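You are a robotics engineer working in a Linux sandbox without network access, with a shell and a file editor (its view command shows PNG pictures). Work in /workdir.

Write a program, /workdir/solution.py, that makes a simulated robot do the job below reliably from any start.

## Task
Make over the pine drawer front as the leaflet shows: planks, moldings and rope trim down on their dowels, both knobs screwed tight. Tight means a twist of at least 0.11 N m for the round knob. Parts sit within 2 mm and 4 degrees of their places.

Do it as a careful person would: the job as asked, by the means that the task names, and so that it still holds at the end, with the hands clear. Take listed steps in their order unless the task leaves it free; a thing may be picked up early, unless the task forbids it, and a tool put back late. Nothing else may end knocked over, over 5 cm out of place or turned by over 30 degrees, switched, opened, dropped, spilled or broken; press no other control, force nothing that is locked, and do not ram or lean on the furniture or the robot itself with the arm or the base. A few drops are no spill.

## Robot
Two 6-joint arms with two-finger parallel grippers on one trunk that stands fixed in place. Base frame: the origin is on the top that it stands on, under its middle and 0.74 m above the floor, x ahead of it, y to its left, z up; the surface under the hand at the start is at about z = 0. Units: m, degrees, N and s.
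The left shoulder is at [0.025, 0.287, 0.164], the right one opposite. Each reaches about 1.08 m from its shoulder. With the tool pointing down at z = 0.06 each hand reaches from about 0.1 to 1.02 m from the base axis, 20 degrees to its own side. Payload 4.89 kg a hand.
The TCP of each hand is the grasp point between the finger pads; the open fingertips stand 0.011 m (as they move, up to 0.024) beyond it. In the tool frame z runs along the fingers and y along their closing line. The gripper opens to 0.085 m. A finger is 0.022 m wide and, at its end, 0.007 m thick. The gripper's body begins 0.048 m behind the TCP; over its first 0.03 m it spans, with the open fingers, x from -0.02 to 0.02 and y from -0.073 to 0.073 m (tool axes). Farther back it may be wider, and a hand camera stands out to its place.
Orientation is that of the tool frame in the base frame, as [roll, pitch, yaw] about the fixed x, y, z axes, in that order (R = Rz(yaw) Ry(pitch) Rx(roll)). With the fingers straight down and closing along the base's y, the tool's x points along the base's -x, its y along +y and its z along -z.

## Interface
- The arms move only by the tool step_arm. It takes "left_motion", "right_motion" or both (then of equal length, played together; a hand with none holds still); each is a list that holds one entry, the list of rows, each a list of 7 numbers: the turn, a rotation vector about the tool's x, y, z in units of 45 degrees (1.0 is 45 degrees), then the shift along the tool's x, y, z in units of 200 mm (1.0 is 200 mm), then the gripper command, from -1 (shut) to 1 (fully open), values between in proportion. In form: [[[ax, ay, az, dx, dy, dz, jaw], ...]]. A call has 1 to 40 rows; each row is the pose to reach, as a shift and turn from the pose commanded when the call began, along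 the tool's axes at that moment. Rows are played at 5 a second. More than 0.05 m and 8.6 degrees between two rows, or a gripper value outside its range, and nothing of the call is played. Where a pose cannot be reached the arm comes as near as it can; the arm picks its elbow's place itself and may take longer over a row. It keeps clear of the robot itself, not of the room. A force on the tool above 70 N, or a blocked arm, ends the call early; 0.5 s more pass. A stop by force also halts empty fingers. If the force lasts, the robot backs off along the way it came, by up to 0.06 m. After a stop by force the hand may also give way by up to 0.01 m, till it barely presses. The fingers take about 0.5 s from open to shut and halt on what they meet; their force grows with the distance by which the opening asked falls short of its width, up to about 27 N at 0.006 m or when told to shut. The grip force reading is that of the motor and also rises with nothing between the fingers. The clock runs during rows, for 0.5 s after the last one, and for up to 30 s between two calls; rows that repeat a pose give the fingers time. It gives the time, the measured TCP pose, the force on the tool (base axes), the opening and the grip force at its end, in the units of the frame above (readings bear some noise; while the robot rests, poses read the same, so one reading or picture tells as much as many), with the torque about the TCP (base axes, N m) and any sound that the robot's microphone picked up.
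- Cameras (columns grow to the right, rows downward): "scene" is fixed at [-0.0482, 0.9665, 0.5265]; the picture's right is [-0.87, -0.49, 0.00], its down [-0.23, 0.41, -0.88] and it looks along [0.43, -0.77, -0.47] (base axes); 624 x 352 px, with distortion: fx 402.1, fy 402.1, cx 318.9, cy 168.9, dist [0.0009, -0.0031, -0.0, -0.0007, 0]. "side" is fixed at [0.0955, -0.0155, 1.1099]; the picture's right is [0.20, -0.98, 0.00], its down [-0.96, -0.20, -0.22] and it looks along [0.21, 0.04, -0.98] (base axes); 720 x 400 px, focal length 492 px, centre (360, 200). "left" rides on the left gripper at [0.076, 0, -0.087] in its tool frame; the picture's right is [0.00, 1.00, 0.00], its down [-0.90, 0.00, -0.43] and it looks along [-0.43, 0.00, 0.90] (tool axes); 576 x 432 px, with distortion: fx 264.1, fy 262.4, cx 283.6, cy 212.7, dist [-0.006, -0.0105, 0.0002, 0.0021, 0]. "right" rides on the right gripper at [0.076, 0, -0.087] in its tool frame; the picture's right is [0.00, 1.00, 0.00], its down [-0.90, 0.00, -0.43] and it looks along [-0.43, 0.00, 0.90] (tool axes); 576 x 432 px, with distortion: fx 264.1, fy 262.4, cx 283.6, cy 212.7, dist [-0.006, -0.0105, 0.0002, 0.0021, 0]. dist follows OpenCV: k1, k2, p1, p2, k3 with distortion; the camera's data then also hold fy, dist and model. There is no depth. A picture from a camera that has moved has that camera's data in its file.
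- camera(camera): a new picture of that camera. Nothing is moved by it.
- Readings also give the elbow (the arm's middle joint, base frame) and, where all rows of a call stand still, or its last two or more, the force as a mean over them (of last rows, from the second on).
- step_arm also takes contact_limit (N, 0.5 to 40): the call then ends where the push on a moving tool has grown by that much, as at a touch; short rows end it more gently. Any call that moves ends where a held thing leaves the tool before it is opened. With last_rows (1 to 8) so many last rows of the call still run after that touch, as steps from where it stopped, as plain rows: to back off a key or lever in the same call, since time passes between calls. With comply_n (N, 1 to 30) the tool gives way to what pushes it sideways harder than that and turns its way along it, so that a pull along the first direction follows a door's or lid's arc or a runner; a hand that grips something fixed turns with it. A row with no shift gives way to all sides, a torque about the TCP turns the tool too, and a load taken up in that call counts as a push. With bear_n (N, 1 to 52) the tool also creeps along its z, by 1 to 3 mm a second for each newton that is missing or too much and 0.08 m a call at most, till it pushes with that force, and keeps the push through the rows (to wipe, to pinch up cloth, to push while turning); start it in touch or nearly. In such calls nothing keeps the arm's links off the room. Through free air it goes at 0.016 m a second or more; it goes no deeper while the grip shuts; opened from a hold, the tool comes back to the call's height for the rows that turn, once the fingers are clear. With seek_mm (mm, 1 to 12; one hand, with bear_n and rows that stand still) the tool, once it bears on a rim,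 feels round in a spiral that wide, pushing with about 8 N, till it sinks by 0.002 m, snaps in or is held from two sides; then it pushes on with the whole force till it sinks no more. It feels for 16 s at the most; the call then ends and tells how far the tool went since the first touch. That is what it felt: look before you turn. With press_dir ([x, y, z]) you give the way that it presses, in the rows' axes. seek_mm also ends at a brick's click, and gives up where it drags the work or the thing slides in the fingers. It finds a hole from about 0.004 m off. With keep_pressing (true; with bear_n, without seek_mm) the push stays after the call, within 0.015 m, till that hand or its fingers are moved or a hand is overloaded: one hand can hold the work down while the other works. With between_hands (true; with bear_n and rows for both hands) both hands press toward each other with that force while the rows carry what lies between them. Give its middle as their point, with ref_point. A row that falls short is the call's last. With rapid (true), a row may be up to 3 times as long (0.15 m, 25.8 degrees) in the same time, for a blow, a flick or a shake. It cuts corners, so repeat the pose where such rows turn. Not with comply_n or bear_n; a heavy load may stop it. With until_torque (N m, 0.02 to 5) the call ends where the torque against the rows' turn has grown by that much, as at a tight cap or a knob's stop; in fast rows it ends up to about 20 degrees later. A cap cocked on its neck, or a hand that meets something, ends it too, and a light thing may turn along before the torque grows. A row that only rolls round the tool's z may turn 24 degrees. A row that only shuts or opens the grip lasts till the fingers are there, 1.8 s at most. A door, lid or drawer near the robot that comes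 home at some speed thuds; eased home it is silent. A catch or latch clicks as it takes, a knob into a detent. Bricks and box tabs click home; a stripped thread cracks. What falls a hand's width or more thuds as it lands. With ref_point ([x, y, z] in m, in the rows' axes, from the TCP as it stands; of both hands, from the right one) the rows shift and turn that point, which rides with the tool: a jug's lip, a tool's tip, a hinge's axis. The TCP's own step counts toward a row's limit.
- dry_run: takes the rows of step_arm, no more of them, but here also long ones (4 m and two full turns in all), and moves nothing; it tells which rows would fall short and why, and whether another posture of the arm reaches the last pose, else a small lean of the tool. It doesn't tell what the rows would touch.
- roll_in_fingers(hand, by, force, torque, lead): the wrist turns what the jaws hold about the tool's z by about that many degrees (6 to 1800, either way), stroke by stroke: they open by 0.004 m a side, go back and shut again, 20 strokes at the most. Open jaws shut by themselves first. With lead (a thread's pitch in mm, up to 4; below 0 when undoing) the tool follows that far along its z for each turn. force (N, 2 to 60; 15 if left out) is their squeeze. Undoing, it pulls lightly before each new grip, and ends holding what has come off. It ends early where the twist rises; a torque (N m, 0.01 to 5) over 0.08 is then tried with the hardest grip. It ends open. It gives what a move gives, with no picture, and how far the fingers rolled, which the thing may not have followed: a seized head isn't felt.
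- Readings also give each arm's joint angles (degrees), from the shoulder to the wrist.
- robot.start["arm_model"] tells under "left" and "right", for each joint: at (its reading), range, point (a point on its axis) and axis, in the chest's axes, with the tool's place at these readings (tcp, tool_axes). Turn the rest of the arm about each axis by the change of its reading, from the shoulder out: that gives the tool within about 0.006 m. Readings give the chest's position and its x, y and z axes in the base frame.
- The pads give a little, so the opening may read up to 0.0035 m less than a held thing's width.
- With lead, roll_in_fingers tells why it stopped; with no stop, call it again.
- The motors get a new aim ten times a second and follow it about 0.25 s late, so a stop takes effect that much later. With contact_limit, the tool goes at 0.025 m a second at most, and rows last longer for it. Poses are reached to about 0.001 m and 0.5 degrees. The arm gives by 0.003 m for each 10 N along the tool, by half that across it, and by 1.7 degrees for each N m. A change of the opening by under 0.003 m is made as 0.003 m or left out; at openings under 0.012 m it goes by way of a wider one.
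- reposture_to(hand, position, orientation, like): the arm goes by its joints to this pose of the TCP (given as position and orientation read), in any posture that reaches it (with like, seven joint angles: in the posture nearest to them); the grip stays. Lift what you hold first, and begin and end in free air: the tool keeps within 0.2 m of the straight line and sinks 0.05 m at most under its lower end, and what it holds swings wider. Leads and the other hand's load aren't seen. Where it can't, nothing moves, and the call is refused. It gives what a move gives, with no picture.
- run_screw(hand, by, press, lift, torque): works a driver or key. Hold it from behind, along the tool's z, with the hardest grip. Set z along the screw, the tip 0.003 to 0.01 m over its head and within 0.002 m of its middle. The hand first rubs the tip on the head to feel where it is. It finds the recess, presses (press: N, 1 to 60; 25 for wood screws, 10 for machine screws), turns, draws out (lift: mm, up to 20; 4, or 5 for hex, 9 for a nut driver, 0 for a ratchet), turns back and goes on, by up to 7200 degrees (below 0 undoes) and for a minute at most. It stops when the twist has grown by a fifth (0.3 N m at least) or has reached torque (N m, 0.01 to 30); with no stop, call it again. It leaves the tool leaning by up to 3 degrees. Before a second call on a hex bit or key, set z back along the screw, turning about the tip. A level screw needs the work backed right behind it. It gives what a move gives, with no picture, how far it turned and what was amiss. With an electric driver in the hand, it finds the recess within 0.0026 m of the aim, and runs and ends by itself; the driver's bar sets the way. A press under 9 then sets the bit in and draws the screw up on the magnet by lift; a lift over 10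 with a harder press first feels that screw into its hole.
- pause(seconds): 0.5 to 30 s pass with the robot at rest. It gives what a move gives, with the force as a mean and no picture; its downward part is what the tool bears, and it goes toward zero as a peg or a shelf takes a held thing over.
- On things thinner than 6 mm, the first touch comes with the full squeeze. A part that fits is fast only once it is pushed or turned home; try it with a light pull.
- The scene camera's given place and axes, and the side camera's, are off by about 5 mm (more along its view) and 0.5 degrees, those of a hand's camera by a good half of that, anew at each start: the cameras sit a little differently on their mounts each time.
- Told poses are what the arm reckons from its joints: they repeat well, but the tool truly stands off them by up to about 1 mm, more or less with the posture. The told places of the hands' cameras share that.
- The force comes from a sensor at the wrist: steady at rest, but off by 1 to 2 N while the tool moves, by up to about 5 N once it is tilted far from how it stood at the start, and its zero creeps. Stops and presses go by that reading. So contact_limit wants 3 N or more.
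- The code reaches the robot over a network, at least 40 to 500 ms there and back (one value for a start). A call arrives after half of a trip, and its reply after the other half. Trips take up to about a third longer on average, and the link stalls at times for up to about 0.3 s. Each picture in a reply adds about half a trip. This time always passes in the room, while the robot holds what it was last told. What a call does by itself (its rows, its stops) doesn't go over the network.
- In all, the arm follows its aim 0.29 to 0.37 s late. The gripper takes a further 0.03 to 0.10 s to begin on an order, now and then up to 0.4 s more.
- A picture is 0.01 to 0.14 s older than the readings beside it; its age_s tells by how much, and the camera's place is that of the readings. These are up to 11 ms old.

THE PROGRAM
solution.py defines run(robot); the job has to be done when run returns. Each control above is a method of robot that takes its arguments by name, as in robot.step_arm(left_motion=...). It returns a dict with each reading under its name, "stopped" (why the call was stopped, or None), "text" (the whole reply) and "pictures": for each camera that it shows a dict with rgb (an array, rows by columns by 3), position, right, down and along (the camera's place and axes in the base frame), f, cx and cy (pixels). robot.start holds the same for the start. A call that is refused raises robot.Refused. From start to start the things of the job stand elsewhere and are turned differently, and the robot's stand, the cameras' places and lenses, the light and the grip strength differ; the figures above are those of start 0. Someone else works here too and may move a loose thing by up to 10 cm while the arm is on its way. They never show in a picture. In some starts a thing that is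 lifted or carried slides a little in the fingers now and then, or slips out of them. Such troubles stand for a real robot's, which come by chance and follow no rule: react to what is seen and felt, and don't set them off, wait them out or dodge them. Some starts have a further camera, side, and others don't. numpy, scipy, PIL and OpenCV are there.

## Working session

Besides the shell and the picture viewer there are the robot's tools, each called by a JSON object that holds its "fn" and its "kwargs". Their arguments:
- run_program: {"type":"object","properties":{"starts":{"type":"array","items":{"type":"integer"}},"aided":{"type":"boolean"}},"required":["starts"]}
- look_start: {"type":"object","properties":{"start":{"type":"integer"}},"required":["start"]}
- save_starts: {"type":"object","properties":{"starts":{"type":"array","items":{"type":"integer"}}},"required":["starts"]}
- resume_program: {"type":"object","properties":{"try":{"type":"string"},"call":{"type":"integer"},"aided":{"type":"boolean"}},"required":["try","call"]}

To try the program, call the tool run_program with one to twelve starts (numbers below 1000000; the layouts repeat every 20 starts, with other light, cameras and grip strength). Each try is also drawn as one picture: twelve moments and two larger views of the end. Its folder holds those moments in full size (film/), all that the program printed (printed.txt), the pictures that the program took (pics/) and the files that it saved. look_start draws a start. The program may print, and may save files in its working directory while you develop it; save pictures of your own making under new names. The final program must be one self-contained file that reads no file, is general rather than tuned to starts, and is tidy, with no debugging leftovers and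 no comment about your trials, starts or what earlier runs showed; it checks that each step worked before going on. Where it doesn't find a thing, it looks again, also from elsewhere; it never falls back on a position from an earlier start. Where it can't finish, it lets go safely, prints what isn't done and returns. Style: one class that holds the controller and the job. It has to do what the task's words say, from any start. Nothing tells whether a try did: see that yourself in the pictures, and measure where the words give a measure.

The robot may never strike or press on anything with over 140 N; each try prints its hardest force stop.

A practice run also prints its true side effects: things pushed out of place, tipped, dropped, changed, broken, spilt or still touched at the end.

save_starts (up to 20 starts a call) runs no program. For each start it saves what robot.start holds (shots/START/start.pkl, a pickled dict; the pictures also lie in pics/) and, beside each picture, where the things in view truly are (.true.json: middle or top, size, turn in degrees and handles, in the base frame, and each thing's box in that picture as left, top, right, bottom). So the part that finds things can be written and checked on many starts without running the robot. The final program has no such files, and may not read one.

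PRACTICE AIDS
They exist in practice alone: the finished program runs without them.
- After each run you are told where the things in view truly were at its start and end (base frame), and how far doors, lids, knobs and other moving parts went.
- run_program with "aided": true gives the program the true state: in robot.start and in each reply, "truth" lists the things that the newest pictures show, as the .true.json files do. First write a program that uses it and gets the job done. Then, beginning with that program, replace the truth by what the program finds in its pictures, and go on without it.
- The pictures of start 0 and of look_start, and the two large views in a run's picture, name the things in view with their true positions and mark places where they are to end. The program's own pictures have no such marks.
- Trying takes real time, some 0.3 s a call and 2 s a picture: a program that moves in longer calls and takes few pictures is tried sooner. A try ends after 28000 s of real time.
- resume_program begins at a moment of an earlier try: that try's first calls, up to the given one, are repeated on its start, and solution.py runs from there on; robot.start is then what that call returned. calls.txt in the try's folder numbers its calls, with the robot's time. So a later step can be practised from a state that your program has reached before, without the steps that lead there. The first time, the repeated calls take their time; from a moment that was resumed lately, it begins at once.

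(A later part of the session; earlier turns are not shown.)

```bash
cd /workdir/dev && cat b_job.py
```

```text
def find_room(clearance, kind, near):
    """The level pose, close to near, that leaves a thing of this kind the most free board round it."""
    spots = []
    for yaw in (0, 90):
        line = np.ones((max(int(0.9 * kind.length / CELL), 1), 1), np.uint8)
        room = np.minimum(cv2.erode(clearance, line.T if yaw else line), kind.width / 2 + 0.03)
        score = room - 0.03 * np.linalg.norm(GRID - near[:2], axis=2)
        cell = np.unravel_index(np.argmax(score), score.shape)
        spots.append((score[cell], [*GRID[cell], BOARD_TOP, 0, 0, yaw]))
    return np.array(max(spots)[1])


# ---------------------------------------------------------------- the arms

DOWN = np.diag([-1.0, 1.0, -1.0, 1.0])   # from a hand's pose to its tool frame
SIDES = {'left': 1, 'right': -1}
PARKED = {'left': (0.50, 0.30, 0.56, 0, 0, 0), 'right': (0.50, -0.32, 0.55, 0, 0, 0)}
OPEN = 0.085
CAMERA = 0.076   # how far a hand's camera stands behind its TCP
CLEAR = 0.11     # a TCP this high passes over all that is on the board
CARRY = 0.062    # height of a carried bar's underside

SURVEYS = [   # (x, y on the hand's own side, z) of the pictures that chart the board
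    [(0.46, 0.36, 0.25), (0.46, 0.10, 0.25), (0.30, 0.10, 0.25), (0.30, 0.36, 0.25)],
    [(0.52, 0.41, 0.31), (0.52, 0.20, 0.31), (0.40, 0.03, 0.28), (0.27, 0.20, 0.28), (0.30, 0.41, 0.28)],
]
SIGHTINGS = [   # (x, y, z, pitch, yaw) over the drawer front, to calibrate a camera
    (0.05, 0, 0.165, 25, 0), (0.02, -0.1, 0.095, 0, 0), (0, -0.07, 0.095, 0, 90),
    (0, 0.07, 0.095, 0, -90), (0.02, 0.1, 0.095, 0, 0),
]
PROBES = [(0, 0), (0.0017, 0), (-0.0017, 0), (0, 0.0013), (0, -0.0013), (0.0034, 0), (-0.0034, 0)]
TIGHT = 0.18     # N m, with a margin over the 0.11 that is asked for
ATTEMPTS = 7


def heading(hand, pose):
    """The yaw at which the wrist is in the middle of its range, with the hand at this place."""
    reach = np.subtract(pose[:2], [0.06, 0.42 * SIDES[hand]])
    return math.degrees(math.atan2(reach[1], reach[0]) + SIDES[hand] * math.asin(0.133 / max(np.hypot(*reach), 0.14)))


def facing(hand, pose, period=360.0):
    """The level pose with its yaw changed by whole periods, so that the wrist is turned least."""
    middle = heading(hand, pose)
    return np.r_[pose[:3], 0, 0, middle + wrap(pose[5] - middle, period)]


def at_height(pose, z):
    return np.r_[pose[:2], z, pose[3:]]


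class Makeover:
    """Controls the hands, one at a time, and does the job. A check that fails raises RuntimeError."""

    def __init__(self, robot):
        self.robot, self.reading = robot, robot.start
        self.told = {hand: np.linalg.inv(self.tool(hand)) @ camera_frame(robot.start['pictures'][hand])
                     for hand in SIDES}
        self.mounts = {}      # calibrated camera mounts
        self.hand = 'right'   # the hand at work; the other is parked
        self.aim, self.opening = self.where(), OPEN
        self.board = self.front = self.clearance = None
        self.loose = None     # charted parts; None while the chart is out of date
        self.load = None      # the part in the hand
        self.doubted = np.zeros(2)
        self.surveys = 0
        self.seated = []

    # ------------------------------------------------------------ moving

    def tool(self, hand):
        return matrix(np.r_[self.reading[hand + '_position'], self.reading[hand + '_orientation']])

    def where(self):
        pose = pose_of(self.tool(self.hand) @ DOWN)
        return np.r_[pose[:5], facing(self.hand, pose)[5]]

    def move(self, *stops, opening=None, step=0.035, rest=1, **guard):
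        """Goes through these poses and rests for some rows. With a contact_limit, tells whether it touched."""
        self.opening = self.opening if opening is None else opening
        path = [self.aim]
        for stop in stops:
            change = np.subtract(stop, path[-1])
            count = math.ceil(max(np.linalg.norm(change[:3]) / step, np.linalg.norm(change[3:]) / 7.5) - 0.01)
            path += list(np.linspace(path[-1], stop, count + 1)[1:])
        path = path[1:] + [path[-1]] * max(rest, len(path) == 1)
        for first in range(0, len(path), 22):
            back = np.linalg.inv(matrix(self.aim) @ DOWN)
            frames = [back @ matrix(pose) @ DOWN for pose in path[first:first + 22]]
            rows = [np.r_[Rotation.from_matrix(frame[:3, :3]).as_rotvec(degrees=True) / 45, frame[:3, 3] / 0.2,
                          2 * self.opening / OPEN - 1].tolist() for frame in frames]
            self.reading = self.robot.step_arm(**{self.hand + '_motion': [rows]}, **guard)
            self.aim = path[first + len(rows) - 1]
            if self.reading['stopped']:
                self.aim = self.where()
                if guard and 'as much as was asked' in self.reading['stopped']:
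                    return True
                raise RuntimeError(self.reading['stopped'])
        error = self.where() - self.aim
        if stops and (np.linalg.norm(error[:3]) > 0.006 or np.abs(error[3:]).max() > 3):
            self.aim = self.where()
            raise RuntimeError('the hand did not get to its goal')
        if stops and not guard:
            self.aim = self.aim + 0.3 * error   # learns the arm's steady offset
        return False

    def settle(self, pose):
        """Goes to a pose exactly; a small hop frees the joints from sticking."""
        self.move(pose)
        for _ in range(4):
            error = self.where() - pose
            if np.abs(error[:2]).max() < 0.0003 and np.abs(error[3:]).max() < 0.16:
                return
            self.aim = self.aim + 0.5 * error
            self.move(shifted(pose, z=0.003), pose)

    def touch(self, *stops, force=4.5, step=0.002):
        """Goes slowly through these poses till it meets something, and gives the TCP's height."""
        self.move(*stops, step=step, rest=0, contact_limit=force)
        return self.where()[2]

    def travel(self, pose, **options):
        """Goes to a pose over the top of things."""
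        self.move(*[at_height(each, max(each[2], CLEAR)) for each in (self.aim, pose)], pose, **options)

    def use(self, hand):
        if hand != self.hand:
            self.travel(PARKED[self.hand])
            self.hand = hand
            self.aim, self.opening = self.where(), OPEN

    def bring(self, pose):
        """Carries the load to a pose, turning it over the middle of the board, away from the leaflet."""
        start, middle = at_height(self.aim, max(self.aim[2], pose[2])), self.board.pose[0]
        end = at_height(pose, start[2])
        self.move(start, np.r_[middle, start[1:]], np.r_[middle, end[1:]], end, pose, rest=2)

    # ------------------------------------------------------------ looking

    def look(self, pose=None):
        """A view from where the hand is or from this pose; beyond the board it keeps above the leaning leaflet."""
        if pose is not None:
            beyond = pose[0] - self.board.pose[0] - 0.175 if self.board else 0
            self.travel(at_height(pose, max(pose[2], 0.06 + 1.1 * beyond)), opening=OPEN, rest=2)
        picture = self.robot.camera(camera=self.hand)['pictures'][self.hand]
        return make_view(picture, self.hand, self.tool(self.hand), self.mounts.get(self.hand, self.told[self.hand]),
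                         self.reading[self.hand + '_opening'])

    def seated_at(self, place):
        return pose_of(matrix(self.front) @ matrix(place.pose))

    def survey(self):
        """Charts the board with both hands, and finds the drawer front and the loose parts."""
        views = []
        for hand in ('left', 'right'):
            self.use(hand)
            views += [self.look([x, 0.03 + SIDES[hand] * y, z, 0, 0, 0]) for x, y, z in SURVEYS[self.surveys % 2]]
        self.surveys += 1
        self.board = find_board(views) or self.board
        if self.board is None:
            raise RuntimeError('the work board is not seen')
        tints = chart(views, BOARD_TOP + FACE + 0.006 * bool(self.seated))
        solid = tints['pine'] + bool(self.seated) * (tints['plank'] + tints['grey'])
        fronts = find_footprints(solid * ~self.board.foreign, KINDS['front'].length, KINDS['front'].width, 1)
        if not fronts:
            raise RuntimeError('the drawer front is not seen')
        if self.seated:
            self.front = np.r_[fronts[0][:5], self.front[5] + wrap(fronts[0][5] - self.front[5], 180)]
            self.measure_front(views, 0.01, (10, 6, 3, 2))
        else:
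            self.calibrate(fronts[0])
            for view in views:
                view.camera = view.tool @ self.mounts[view.hand]
        self.take_stock(views)

    def calibrate(self, guess):
        """Finds which way round the bare drawer front lies and, by it, how the cameras sit on the hands."""
        across = np.r_[guess[:2], 0, 0, 0, wrap(guess[5] + 90, 180)]
        for hand in [hand for hand in ('right', 'left') if hand not in self.mounts]:
            self.use(hand)
            fits = [fit_bare_front(self.look(shifted(across, x, y, z, 0, pitch, yaw)), guess)
                    for x, y, z, pitch, yaw in SIGHTINGS]
            mount, guess, share = fit_mount(fits, self.told[hand])
            if share < 0.7:
                raise RuntimeError('the pictures of the drawer front do not agree')
            self.mounts[hand] = mount
        fit = fit_bare_front(self.look(shifted(across, 0.02, 0, 0.15)), guess)
        if fit.pins < 3:
            raise RuntimeError("the drawer front's dowels are not seen")
        self.front = np.r_[fit.pose[:2], BOARD_TOP, 0, 0, fit.pose[5]]

    def measure_front(self, views, spread=0.003, reaches=(8, 4, 2), hiders=()):
        """Brings the drawer front's pose up to date, by its outline and its free pins."""
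        bodies = KINDS['front'].bodies + [carry(matrix(place.pose), body) for place in self.seated
                                          for body in KINDS[place.name].bodies]
        fit = fit_pose(views, self.front, bodies, (spread, spread, 0, 0, 0, 300 * spread), reaches, ALL_PINS, hiders)
        if fit.share < 0.5 or fit.doubt[:2].max() > 0.001:
            raise RuntimeError('the drawer front is not where it was')
        self.front = fit.pose

    def take_stock(self, views):
        """Lists the loose parts, also those on top of the drawer front, and charts the free room."""
        on_front = gap(self.front, KINDS['front'].length, KINDS['front'].width, GRID) < 0
        ground, unexplained = BOARD_TOP + FACE * on_front, 1.0 * ~self.board.foreign
        fixed = {tint: np.zeros(ground.shape, bool) for tint in TINTS}
        for place in self.seated:
            kind, pose = KINDS[place.name], self.seated_at(place)
            under = gap(pose, kind.length, kind.width, GRID) < 0.003
            ground[under] = np.maximum(ground[under], pose[2] + kind.height)
            fixed[kind.tint] |= under
        self.loose = []
        for names, length, width in FAMILIES:
            kind = KINDS[names[-1]]
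            count = sum(place.name in names for place in PLACES[len(self.seated):])
            layer = chart(views, ground + 0.75 * kind.height)[kind.tint] * np.where(fixed[kind.tint], 0.45, 1)
            for pose in find_footprints(layer * unexplained, length, width, count):
                pose[2] = ground[gap(pose, length / 3, width / 2, GRID) < 0].max()
                mark = mark_of(views, pose, names[0]) if len(names) > 1 else 0
                self.loose.append(SimpleNamespace(names=names, pose=pose, mark=mark))
                unexplained[gap(pose, kind.length, kind.width, GRID) < 0.002] = 0
        tints = chart(views, BOARD_TOP + 0.006)
        bare = cv2.blur(tints['board'], (3, 3)) + cv2.blur(tints['table'], (3, 3)) > 0.5
        on_board = gap(self.board.pose, self.board.length, self.board.width, GRID) < 0.02
        self.clearance = CELL * cv2.distanceTransform(np.uint8(bare & on_board & ~on_front), cv2.DIST_L2, 5)

    def inspect(self, charted):
        """Measures a charted part from over both its ends; gives None if it isn't there."""
        kind = KINDS[charted.names[0]]
        over = shifted(facing(self.hand, charted.pose, 180), z=CLEAR - BOARD_TOP)
        reach = max(kind.length / 2 - 0.025, 0.03)
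        views = [self.look(shifted(over, CAMERA + side * reach, side * 0.025)) for side in (-1, 1)]
        name = charted.names[0 if len(charted.names) == 1 or mark_of(views, charted.pose, charted.names[0]) > 1 else 1]
        kind = KINDS[name]
        turn = 0 if name == 'knob' else 5
        supported = gap(self.board.pose, self.board.length, self.board.width, charted.pose) < -0.012
        for flat in (True, False) if supported and charted.pose[2] <= BOARD_TOP else (False,):
            spread = (0.02, 0.02, 0, 0, 0, turn) if flat else (0.02, 0.02, 0.006, turn, turn, turn)
            fits = [fit_pose(views, shifted(charted.pose, yaw=flip), kind.bodies, spread, (14, 8, 4, 2, 2))
                    for flip in (0, 180)[:1 + kind.mitred]]
            fit = max(fits, key=lambda fit: fit.share + fit.ends)
            if fit.share > 0.6 and fit.ends > 0.4:
                return SimpleNamespace(name=name, kind=kind, pose=fit.pose, flat=flat)
        return None

    def find(self, name):
        """Measures charted parts, the likeliest first, till one is of this kind."""
        candidates = [charted for charted in self.loose if name in charted.names]
        for charted in sorted(candidates, key=lambda each: each.mark * (-1 if name == each.names[0] else 1)):
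            self.use('left' if charted.pose[1] > self.board.pose[1] + 0.12 else 'right')
            part = self.inspect(charted)
            if part and part.name == name:
                self.loose = [other for other in self.loose if other is not charted]
                return part
        raise RuntimeError(f'no {name} is found')

    # ------------------------------------------------------------ handling

    def grip_pose(self, part, goal):
        """Where to grip a part, so that the fingers have room and the wrist can turn it to the goal."""
        kind = part.kind
        pose = shifted(part.pose, z=kind.grip + fingertip(kind.width))
        if part.name == 'knob':
            def room(yaw):
                tips = [shifted(np.r_[pose[:5], yaw], y=side * 0.034) for side in (-1, 1)]
                return min(self.clearance[tuple(np.round((tip[:2] - GRID[0, 0]) / CELL).astype(int))] for tip in tips)
            return facing(self.hand, np.r_[pose[:5], max(range(0, 180, 15), key=room)], 180)
        if not kind.mitred:
            return facing(self.hand, pose, 180)

        def strain(flip):
            return max(abs(wrap(each[5] + flip - heading(self.hand, each))) for each in (pose, goal))
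        return facing(self.hand, shifted(pose, yaw=min((0, 180), key=strain)))

    def pick(self, part, goal):
        """Takes a part by its middle and lifts it."""
        kind, pose = part.kind, self.grip_pose(part, goal)
        self.travel(shifted(pose, z=0.045), opening=kind.width + 0.012)
        height = self.touch(pose, step=0.005)
        if height > pose[2] + 0.004:
            raise RuntimeError(f'a finger met something beside the {part.name}')
        self.settle(at_height(pose, max(pose[2], height - 0.0005)))
        self.check_unmoved(part)
        self.move(opening=kind.width - 0.003 if part.name == 'knob' else 0, rest=4)
        hand = self.where()
        part.offset = carry(np.linalg.inv(matrix(hand)), part.pose[:3]) * [1, 0, 1]
        part.flip = 180 * round((hand[5] - part.pose[5]) / 180)
        self.load = part
        if not kind.width - 0.008 < self.reading[self.hand + '_opening'] < kind.width + 0.003:
            raise RuntimeError(f'the {part.name} is not gripped well')
        if self.move(shifted(self.aim, z=0.012), step=0.003, rest=0, contact_limit=6):
            self.let_go()
            raise RuntimeError(f'the {part.name} is stuck')
        self.move(at_height(self.aim, max(self.aim[2] + 0.02, CARRY - part.offset[2])), step=0.02, rest=2)

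    def check_unmoved(self, part):
        """A last look before the fingers shut. A place that was measured twice alike is trusted."""
        spread = (0.004, 0.004, 0, 0, 0, 0) if part.name == 'knob' else (0, 0.004, 0, 0, 0, 2)
        fit = fit_pose([self.look()], part.pose, part.kind.bodies, spread, (16, 8, 4, 2))
        moved = fit.share < 0.4 or np.abs(fit.change[:2]).max() > 0.0012 or abs(fit.change[5]) > 0.5
        if moved and part.flat and np.linalg.norm(self.doubted - part.pose[:2]) > 0.002:
            self.doubted = part.pose[:2]
            raise RuntimeError(f'the {part.name} has moved')

    def load_pose(self):
        return shifted(shifted(self.where(), *self.load.offset), yaw=-self.load.flip)

    def check_level(self):
        """A bar that droops is not held by its middle."""
        fit = fit_pose([self.look()], self.load_pose(), self.load.kind.bodies, (0, 0.001, 0.002, 0, 4, 1))
        if abs(fit.change[4]) > 3.5:
            raise RuntimeError(f'the {self.load.name} hangs askew')

    def holding(self, pose):
        """The hand's pose that puts its load at this pose."""
        period = 360 if self.load.kind.mitred else 180
        return shifted(facing(self.hand, shifted(pose, yaw=self.load.flip), period), *-self.load.offset)

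    def let_go(self):
        self.move(opening=min(self.load.kind.width + 0.008, OPEN), rest=3)
        self.load = None
        self.move(shifted(self.aim, z=0.03))

    def lay_aside(self):
        """Lays the load down where it lay before or, if that was not the bare board, on a free spot."""
        part = self.load
        spot = part.pose if part.flat else find_room(self.clearance, part.kind, part.pose)
        pose = facing(self.hand, self.holding(spot), 180)
        self.bring(at_height(pose, CARRY + 0.02 * (part.name == 'knob') - part.offset[2]))
        self.touch(shifted(pose, z=-0.008), force=4, step=0.004)
        self.let_go()

    def lower_onto_pins(self, place, goal, entry):
        """Lowers the load till it is less than entry above its seat, feeling round for the holes if need be."""
        tips = max(FACE + place.pin[2][1] - place.pose[2], entry - 0.0015)
        outward = np.r_[matrix(self.front)[:3, :3] @ place.outward, 0, 0, 0]
        for x, y in PROBES:
            pose = shifted(goal, x, y)
            self.move(at_height(self.aim, max(self.aim[2], goal[2] + tips + 0.011)))
            self.settle(shifted(pose, z=tips + 0.011) + 0.003 * outward)
            if self.touch(shifted(pose, z=tips + 0.0015), shifted(pose, z=-0.002)) < goal[2] + entry:
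                return
        raise RuntimeError(f'the {place.name} does not go onto its pins')

    def viewpoint(self, place, pose):
        """This pose of the hand, moved to where its camera sees the place's pins and the drawer front's end."""
        inward = -matrix(self.front)[:3, :3] @ place.outward * (KINDS[place.name].width / 2 + 0.022)
        extent = KINDS['front'].width if place.outward[0] else KINDS['front'].length
        return shifted(pose, 0.1 - extent / 2) + np.r_[inward, 0, 0, 0]

    def set_bar(self, place):
        """Sets the bar in the hand on its pins, and lets go."""
        self.check_level()
        self.bring(self.viewpoint(place, self.holding(at_height(self.seated_at(place), CARRY))))
        self.measure_front([self.look()], hiders=[carry(matrix(self.load_pose()), self.load.kind.bodies[0])])
        goal = self.holding(self.seated_at(place))
        self.move(at_height(goal, self.aim[2]))
        self.lower_onto_pins(place, goal, self.load.kind.entry)
        self.let_go()

    def set_knob(self, place):
        """Stands the knob in the hand on its stud; gives the hand's pose there."""
        stud = np.r_[self.seated_at(place)[:5], heading(self.hand, self.seated_at(place))]
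        self.load.flip = 0
        self.bring(shifted(self.holding(stud), 0.04, z=0.045))
        self.move(shifted(self.holding(stud), 0.04, z=0.02), rest=2)
        view = self.look()
        pixel, match = find_pin(view, matrix(at_height(stud, BOARD_TOP + FACE)), STUD, 6)
        if match < 0.75:
            raise RuntimeError('the stud is not where it was')
        stud[:2] = on_plane(view, pixel, BOARD_TOP + FACE + STUD[2][1])[:2]
        goal = self.holding(stud)
        beside = goal + shifted(np.r_[0, 0, 0, 0, 0, self.front[5]], 0.025) * [1, 1, 0, 0, 0, 0]
        self.move(at_height(beside, self.aim[2]), shifted(beside, z=0.008))
        height = self.touch(shifted(beside, z=-0.009))
        if height < goal[2] - 0.007:
            raise RuntimeError('the knob has slid in the fingers')
        self.lower_onto_pins(place, at_height(goal, height), 0.0071)
        return at_height(goal, self.aim[2])

    def screw_tight(self, pose, seat):
        """Screws the knob under the hand home, and lets go."""
        self.load, self.opening = None, KINDS['knob'].width + 0.014
        for _ in range(7):
            self.reading = self.robot.roll_in_fingers(hand=self.hand, by=720, force=20, torque=TIGHT, lead=1.0)
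            self.aim = self.where()
            if self.reading['stopped']:
                break
            self.settle(at_height(pose, seat + KINDS['knob'].grip + fingertip(KINDS['knob'].width)))
        tight = 'torque asked for' in (self.reading['stopped'] or '')
        self.move(shifted(self.aim, z=0.04))
        if not tight:
            raise RuntimeError('the knob did not come tight')

    def press_home(self, place):
        """Presses on a part with the shut fingers, and checks that its top is where it belongs."""
        kind = KINDS[place.name]
        top = shifted(facing(self.hand, self.seated_at(place), 180), z=kind.height + fingertip(0))
        reach = place.span + 0.035 * (place.name == 'drilled plank')
        self.travel(shifted(top, -reach, z=0.03), opening=0)
        for _ in range(2):
            heights = []
            for x in sorted({-reach, reach}):
                self.move(shifted(self.aim, z=0.02), shifted(top, x, z=0.02), shifted(top, x, z=0.012))
                heights.append(self.touch(shifted(top, x, z=-0.007), force=5 if place.name == 'knob' else 12) - top[2])
            if np.abs(heights).max() < 0.0018:
                return self.move(shifted(self.aim, z=0.03))
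        raise RuntimeError(f'the {place.name} is not down')

    # ------------------------------------------------------------ the job

    def fill(self, place):
        """Finds a part for this place, fits it and checks it."""
        if self.loose is None:
            self.survey()
        part, goal = self.find(place.name), self.seated_at(place)
        miss = np.abs(part.pose[:3] - goal[:3])
        if place.name == 'knob' and miss[:2].max() < 0.003:
            pose = self.grip_pose(part, goal)
            self.travel(pose, opening=part.kind.width + 0.012)
            self.screw_tight(pose, goal[2])
        elif miss.max() > 0.003:
            self.pick(part, goal)
            if not part.flat:
                raise RuntimeError(f'the {place.name} lay askew and is laid flat first')
            if place.name == 'knob':
                self.screw_tight(self.set_knob(place), goal[2])
            else:
                self.set_bar(place)
        self.press_home(place)
        self.seated.append(place)
        try:
            above = at_height(facing(self.hand, self.seated_at(place), 180), CLEAR)
            self.measure_front([self.look(self.viewpoint(place, above))])
        except RuntimeError:
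            self.seated.pop()
            raise

    def attempt(self, step, name):
        """Tells whether a step passed its checks."""
        try:
            step()
        except (RuntimeError, self.robot.Refused) as trouble:
            print(f'{name}: {trouble}')
            return False
        return True

    def recover(self):
        """Frees the hand and raises it; the board is then charted anew."""
        self.loose = None
        self.attempt(self.unload, 'laying aside')
        self.attempt(self.withdraw, 'withdrawing')

    def unload(self):
        if self.load and self.reading[self.hand + '_opening'] > 0.003:
            self.lay_aside()

    def withdraw(self):
        if self.load:
            self.let_go()
        self.move(at_height(self.aim, max(self.aim[2], CLEAR + 0.02)))

    def run(self):
        for place in PLACES:
            for _ in range(ATTEMPTS):
                if self.attempt(lambda: self.fill(place), place.name):
                    break
                self.recover()
            else:
                break
        self.attempt(lambda: self.travel(PARKED[self.hand]), 'parking')
        left = [place.name for place in PLACES[len(self.seated):]]
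        print('Not done: ' + ', '.join(left) if left else 'The drawer front is made over.')


def run(robot):
    Makeover(robot).run()
```

```bash
cd /workdir/dev && cat c_log.py && cat ex7.py && cat dbg2.py && cat show.py && cat t22.py
```

```text
# ======================= development logging (not part of the final program)
import pickle as _pickle, time as _time, traceback as _tb
_L = open('log.txt', 'w'); _SHOTS = []; _J = [None]
def _mm(p): return np.round(np.asarray(p, float) * [1e3, 1e3, 1e3, 1, 1, 1], 2).tolist()
def _log(*a):
    print('[%.0f]' % _J[0].reading['time'], *a, file=_L, flush=True)
def _wrap(name, after=None):
    f = getattr(Makeover, name)
    def g(self, *a, **k):
        if after is None: _log('>', name, *[getattr(x, 'name', x if isinstance(x, str) else '') for x in a])
        try: r = f(self, *a, **k)
        except RuntimeError as e:
            if not getattr(e, 'told', 0): e.told = 1; _log('  !!', name, e)
            raise
        if after: after(self, r, *a, **k)
        return r
    setattr(Makeover, name, g)
for _n in 'survey calibrate find pick check_unmoved check_level set_bar set_knob screw_tight press_home lay_aside recover let_go'.split():
    _wrap(_n)
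def _after_touch(self, r, *stops, **k):
    h = self.hand; R = self.reading
    _log('  touch', 'above end %.1f' % ((r - stops[-1][2]) * 1e3), 'stopped' if R['stopped'] else 'free', _mm(self.where()), 'off', _mm(self.where() - stops[-1])[:2], R[h + '_wrist_force'], R[h + '_opening'])
_wrap('touch', _after_touch)
_wrap('take_stock', lambda self, r, v: [_log('  stock', c.names[0], _mm(c.pose), '%.1f' % c.mark) for c in self.loose])
_wrap('inspect', lambda self, r, c: _log('  inspected', r and (r.name, _mm(r.pose), r.flat)))
_wrap('measure_front', lambda self, r, *a, **k: None)
_fit = fit_pose
def fit_pose(views, guess, bodies, spread, *a, **k):
    f = _fit(views, guess, bodies, spread, *a, **k)
    _log('  fit', [getattr(v, 'n', -1) for v in views], 'chg', _mm(f.change), 'doubt', _mm(f.doubt)[:3], 'share %.2f ends %.2f pins %d' % (f.share, f.ends, f.pins), 'bias %.2f' % getattr(f, 'bias', 0))
    _FITS.append(dict(views=[getattr(v, 'n', -1) for v in views], guess=guess, bodies=bodies, spread=spread, a=a, k=k, pose=f.pose))
    return f
_FITS = []
_fm = fit_mount
def fit_mount(fits, told):
    r = _fm(fits, told); _log('  mount', _mm(pose_of(np.linalg.inv(told) @ r[0])), _mm(r[1]), r[2]); return r
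_mo = mark_of
def mark_of(*a):
    r = _mo(*a); _log('  mark', a[2], '%.2f' % r); return r
_look = Makeover.look
def _look2(self, *a, **k):
    v = _look(self, *a, **k); v.n = len(_SHOTS) - 1
    _SHOTS[-1].update(hand=self.hand, mount=self.mounts.get(self.hand, self.told[self.hand]), read={k: x for k, x in self.reading.items() if k not in ('pictures', 'text', 'truth')}, seated=len(self.seated), front=self.front)
    return v
Makeover.look = _look2
class _Robot:
    def __init__(self, r): self.r = r; self.start = r.start; self.Refused = r.Refused; self.calls = 0
    def camera(self, camera):
        self.calls += 1
        o = self.r.camera(camera=camera); p = dict(o['pictures'][camera]); p['png'] = cv2.imencode('.png', p.pop('rgb'))[1]
        _SHOTS.append(dict(pic=p, truth=o.get('truth'), call=self.calls)); return o
    def step_arm(self, **k):
        self.calls += 1
        o = self.r.step_arm(**k)
        for l in o['text'].split('\n'):
            if any(w in l for w in ('sound', 'thud', 'click', 'crack', 'short by', 'heard')): _log('  text', self.calls, l[:200])
        return o
    def roll_in_fingers(self, **k):
        self.calls += 1
        o = self.r.roll_in_fingers(**k); h = k['hand']
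        _log('  roll', self.calls, o['stopped'], o.get('fingers rolled'), o[h + '_position'], o[h + '_opening'], [l for l in o['text'].split('\n') if 'sound' in l or 'crack' in l]); return o
def run(robot):
    R = _Robot(robot); j = _J[0] = Makeover(R)
    _f = j.fill
    def fill(place):
        _log('=== fill', place.name, 'call', R.calls, 'shot', len(_SHOTS)); _f(place)
    j.fill = fill
    try: j.run()
    finally: _pickle.dump((_SHOTS, _FITS), open('shots.pkl', 'wb'))
def resumed(R, run, call):
    S, _ = _pickle.load(open('/workdir/runs/%s/shots.pkl' % run, 'rb'))
    S = [s for s in S if 'hand' in s]
    st = dict(R.start); st['pictures'] = {h: R.r.camera(camera=h)['pictures'][h] for h in SIDES}; R.start = st
    j = _J[0] = Makeover(R); R.calls = call + 2
    nxt = next(s for s in S if s['call'] > call); before = [s for s in S if s['call'] <= call]
    for s in before: j.mounts[s['hand']] = s['mount']
    j.front = nxt['front']; j.seated = list(PLACES[:nxt['seated']]); j.hand = before[-1]['hand']; j.aim = j.where()
    return j

def run(robot):
    R = _Robot(robot); j = resumed(R, '013_start3', CALL)
    def truth(name):
        o = robot.camera(camera=j.hand)
        return [t for t in o['truth'] if t['name'] == name]
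    def look_at(c, tag):
        over = np.r_[c[:2], CLEAR, 0, 0, 0]
        for p in ([CAMERA - 0.10, 0, 0, 0, 0, 0], [CAMERA + 0.10, 0, 0, 0, 0, 0]):
            j.look(over + p)
        for side in (-1, 1):
            j.look(over + [0.03, side * 0.11, 0, side * -30, 0, 0])
        _log('LOOKED', tag, len(_SHOTS) - 4, [(t['name'], t['centre'], t['yaw'], t['tilt'], t['foot_top_z']) for t in _SHOTS[-1]['truth'] if np.hypot(*np.subtract(t['centre'][:2], c[:2])) < 0.07])
    def lean_down(spot, roll, pitch, yaw, width):
        j.travel(np.r_[spot[:2], CLEAR, 0, 0, yaw])
        pose = np.r_[spot[:2], BOARD_TOP, roll, pitch, yaw]
        pose[:3] = carry(matrix(pose), [0, 0, fingertip(width)])
        j.move(at_height(pose, CLEAR), shifted(pose, z=0.04))
        z = j.touch(shifted(pose, z=-0.004), force=4, step=0.004)
        _log('LEAN', roll, pitch, 'tips above board', (z - pose[2]) * 1e3, j.reading[j.hand + '_torque'])
        j.move(opening=width + 0.008, rest=3); j.load = None
        j.move(np.r_[carry(matrix(j.aim), [0, 0, 0.04]), j.aim[3:]], step=0.01)
        j.move(at_height(j.aim, CLEAR), np.r_[j.aim[:2], CLEAR, 0, 0, yaw])
    def regrip(name, spot, yaw=None, dz=0.004):
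        j.look(np.r_[spot[0] + 0.03, spot[1], 0.16, 0, 0, 0])
        t = min([t for t in _SHOTS[-1]['truth'] if t['name'] == name], key=lambda t: np.hypot(*np.subtract(t['centre'][:2], spot[:2])))
        pose = np.r_[t['centre'][:2], BOARD_TOP + dz + fingertip(0.02), 0, 0, wrap(t['yaw'], 180) if yaw is None else yaw]
        j.travel(pose, opening=0.05); j.move(opening=0, rest=4)
        w = j.reading[j.hand + '_opening']; _log('REGRIP', name, w); j.move(shifted(j.aim, z=0.04)); return w
    def switch(opening):
        j.hand = 'left' if j.hand == 'right' else 'right'; j.aim, j.opening = j.where(), opening
    def leaning(phi, yaw, x, back):
        pose = facing(j.hand, shifted(np.r_[j.board.pose[:2], CLEAR, 0, 0, phi], x, yaw=yaw))
        pose[3] = -45 * SIDES[j.hand] * math.cos(math.radians(yaw))
        return np.r_[carry(matrix(pose), [0, 0, back]), pose[3:]]
    def hand_over(yaw, w, h, t):
        phi = 25 * SIDES[j.hand]
        p = leaning(phi, yaw, 0, fingertip(w) + t - h / 2)
        j.travel(np.r_[p[:3], 0, 0, p[5]]); j.move(p); _log('A at', _mm(j.where()), j.reading[j.hand + '_joint angles'])
        switch(OPEN)
        back = fingertip(h) + max(0.005 - w / 2, w / 2 - 0.014)
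        j.move(leaning(phi, 0, -0.05, back + 0.08), opening=h + 0.02); j.look()
        if j.move(leaning(phi, 0, -0.05, back), step=0.005, contact_limit=5): _log('B touched')
        j.move(opening=0, rest=4); _log('B grips', j.reading[j.hand + '_opening'], j.reading['left_wrist_force'], j.reading['right_wrist_force'], j.reading[j.hand + '_joint angles'])
        w2 = j.reading[j.hand + '_opening']
        switch(0); j.move(opening=w + 0.016, rest=3)
        j.move(np.r_[carry(matrix(j.aim), [0, 0, 0.1]), j.aim[3:]]); j.travel(PARKED[j.hand])
        switch(0); j.move(np.r_[j.aim[:3], 0, 0, j.aim[5]], rest=2); return w2
    try:
        j.survey()
        y0 = j.board.pose[1] + 0.32; x0 = j.board.pose[0]
        for name, y in (('rope trim', y0 + 0.09), ('long molding', y0 + 0.01), ('short molding', y0 - 0.07)):
            part = j.find(name); spot = np.r_[x0, y, BOARD_TOP, 0, 0, 0]; j.doubted = part.pose[:2]; j.pick(part, spot)
            w, h, t = part.kind.width, part.kind.height, part.kind.grip
            j.bring(np.r_[x0, 0.03, CLEAR, 0, 0, 0])
            for k in range(3 if name != 'long molding' else 2):
                w2 = hand_over(180 * ((j.hand == 'left') != (name == 'short molding')), w, h, t); w, h, t = h, w, 0.005
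                lean_down(spot + [-0.05, 0, 0, 0, 0, 0], 0, 0, 0, w2); j.use('left'); look_at(spot, name + ' %d' % k)
                if k < (2 if name != 'long molding' else 1): regrip(name, spot, 0, dz=0.005)
        part = j.find('knob'); spot = np.r_[x0 + 0.13, y0 - 0.07, BOARD_TOP, 0, 0, 0]; j.doubted = part.pose[:2]; j.pick(part, spot)
        lean_down(spot, 0, 0, 0, 0.036); j.use('left'); regrip('round knob', spot, 0, 0.02)
        lean_down(spot, 0, 54, 70, 0.036); look_at(spot, 'knob')
    except Exception:
        _log(_tb.format_exc())
    finally: _pickle.dump((_SHOTS, _FITS), open('shots.pkl', 'wb'))
from a_vision import *
import pickle, time
np.set_printoptions(precision=4,suppress=True,linewidth=200)
TOLD=np.eye(4); TOLD[:3,:3]=Rotation.from_matrix(np.c_[[0,1,0],[-0.9026,0,-0.4305],[-0.4305,0,0.9026]]).as_matrix(); TOLD[:3,3]=[0.0765,0,-0.087]
def mm(p): return np.round(np.asarray(p)*[1e3,1e3,1e3,1,1,1],2).tolist()
def view_of(s,mount=None):
    h=s['hand'];st=s['read']
    return make_view(s['pic'],h,matrix(np.r_[st[h+'_position'],st[h+'_orientation']]),s['mount'] if mount is None else mount,st[h+'_opening'])
def draw(view,items=(),rows=None,k=2,gain=1.5,mask=True,text=''):
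    im=np.clip(view.image*gain,0,255).astype(np.uint8)[...,::-1]
    im=cv2.resize(im,None,fx=k,fy=k,interpolation=cv2.INTER_CUBIC)
    P=lambda p:tuple(int(x) for x in np.round(((p+0.5)*k-0.5)*16))
    if mask:
        cs,_=cv2.findContours(cv2.resize(view.gripper.astype(np.uint8),None,fx=k,fy=k),cv2.RETR_LIST,cv2.CHAIN_APPROX_SIMPLE); cv2.drawContours(im,cs,-1,(255,100,0),1)
    for bodies,pose in items:
      for corners in bodies:
        _,at,_,_=outline(view,corners,matrix(pose))
        for p in at:
            if np.abs(p).max()<2000: cv2.circle(im,P(p),8,(0,255,255),-1,cv2.LINE_AA,4)
    if rows is not None:
        for r in rows:
            if r[7]>0: cv2.circle(im,P(r[3:5]),10 if r[8]!=2 else 30,(0,0,255),-1 if r[8]!=2 else 1,cv2.LINE_AA,4)
    im=cv2.rotate(im,cv2.ROTATE_180)
    cv2.putText(im,text,(4,16),0,0.55,(0,255,255),1)
    return im
def sheet(ims,cols,f='/workdir/pics/m1.png',sc=1):
    ims=list(ims)
    while len(ims)%cols: ims.append(ims[0]*0)
    a=np.vstack([np.hstack(ims[i:i+cols]) for i in range(0,len(ims),cols)])
    if sc!=1: a=cv2.resize(a,None,fx=sc,fy=sc,interpolation=cv2.INTER_AREA)
    cv2.imwrite(f,a)
def load(run):
    S,F=pickle.load(open(f'/workdir/runs/{run}/shots.pkl','rb'))
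    for s in S: s['pic']['rgb']=cv2.imdecode(s['pic']['png'],1)
    return S,F
from dbg2 import *
import sys
# show.py cols scale run:i,j,k ...   (draws the last fit that used each shot)
ims=[]
for a in sys.argv[3:]:
    run,idx=a.split(':'); S,F=load(run)
    for i in idx.split(','):
        plain=i.endswith('p'); i=int(i.rstrip('p')); v=view_of(S[i]); f=[f for f in F if i in f['views']]
        ims.append(draw(v,[(f[-1]['bodies'],f[-1]['pose'])] if f and not plain else [],mask=False,text=f'{run} {i}'))
sheet(ims,int(sys.argv[1]),sc=float(sys.argv[2]))
from dbg2 import *
import time
def tr(S,i,name,near):
    c=[t for k in range(i,i+4) if k<len(S) for t in S[k]['truth'] if t['name']==name]
    return min(c,key=lambda t:np.hypot(*np.subtract(t['centre'][:2],near[:2])))
def known_of(s): return [(p.kind.tint,b) for p in PLACES[:s['seated']] for b in bodies_at(p.kind,pose_of(matrix(s['front'])@matrix(p.pose)))]
ims=[]
for run,idx,name,names,g in (('016_start3',range(12,16),'rope trim',FAMILIES[1][0],[.38,.425,0,0,0,2]),('016_start3',range(18,22),'rope trim',FAMILIES[1][0],[.38,.425,0,0,0,2]),('016_start3',range(24,28),'rope trim',FAMILIES[1][0],[.38,.425,0,0,0,2]),('016_start3',range(32,36),'long molding',FAMILIES[1][0],[.36,.352,0,0,0,2]),
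    ('012_start1',[58,59,52,55],'drilled plank',FAMILIES[0][0][:1],[.394,.15,0,0,0,88]),('012_start4',[30,31,32,35,36],'dark plank',FAMILIES[0][0][1:],[.37,.08,0,0,0,88])):
    S,F=load(run); vs=[view_of(S[i]) for i in idx]; known=known_of(S[idx[0]])
    t=tr(S,idx[0],name,g); print(run,idx,t['centre'],t['yaw'],t['tilt'])
    for n in names:
        t0=time.time(); k=KINDS[n]; sc,p=search_pose(vs,np.array(g,float),k,known)
        area=sum((cover(v,bodies_at(k,p))&~v.gripper).sum() for v in vs)
        print('  ',n,'%.0f %.2f'%(sc,sc/area),mm(backed(p,k.height/2)),'holes top %.1f under %.1f'%(holes_on(vs,p,k),holes_on(vs,overturned(p,k),k)),'%.1fs'%(time.time()-t0))
        if n==name: ims.append(draw(vs[-1],[(k.bodies,p)],mask=False,gain=1.1))
sheet(ims,3,sc=0.46)
```

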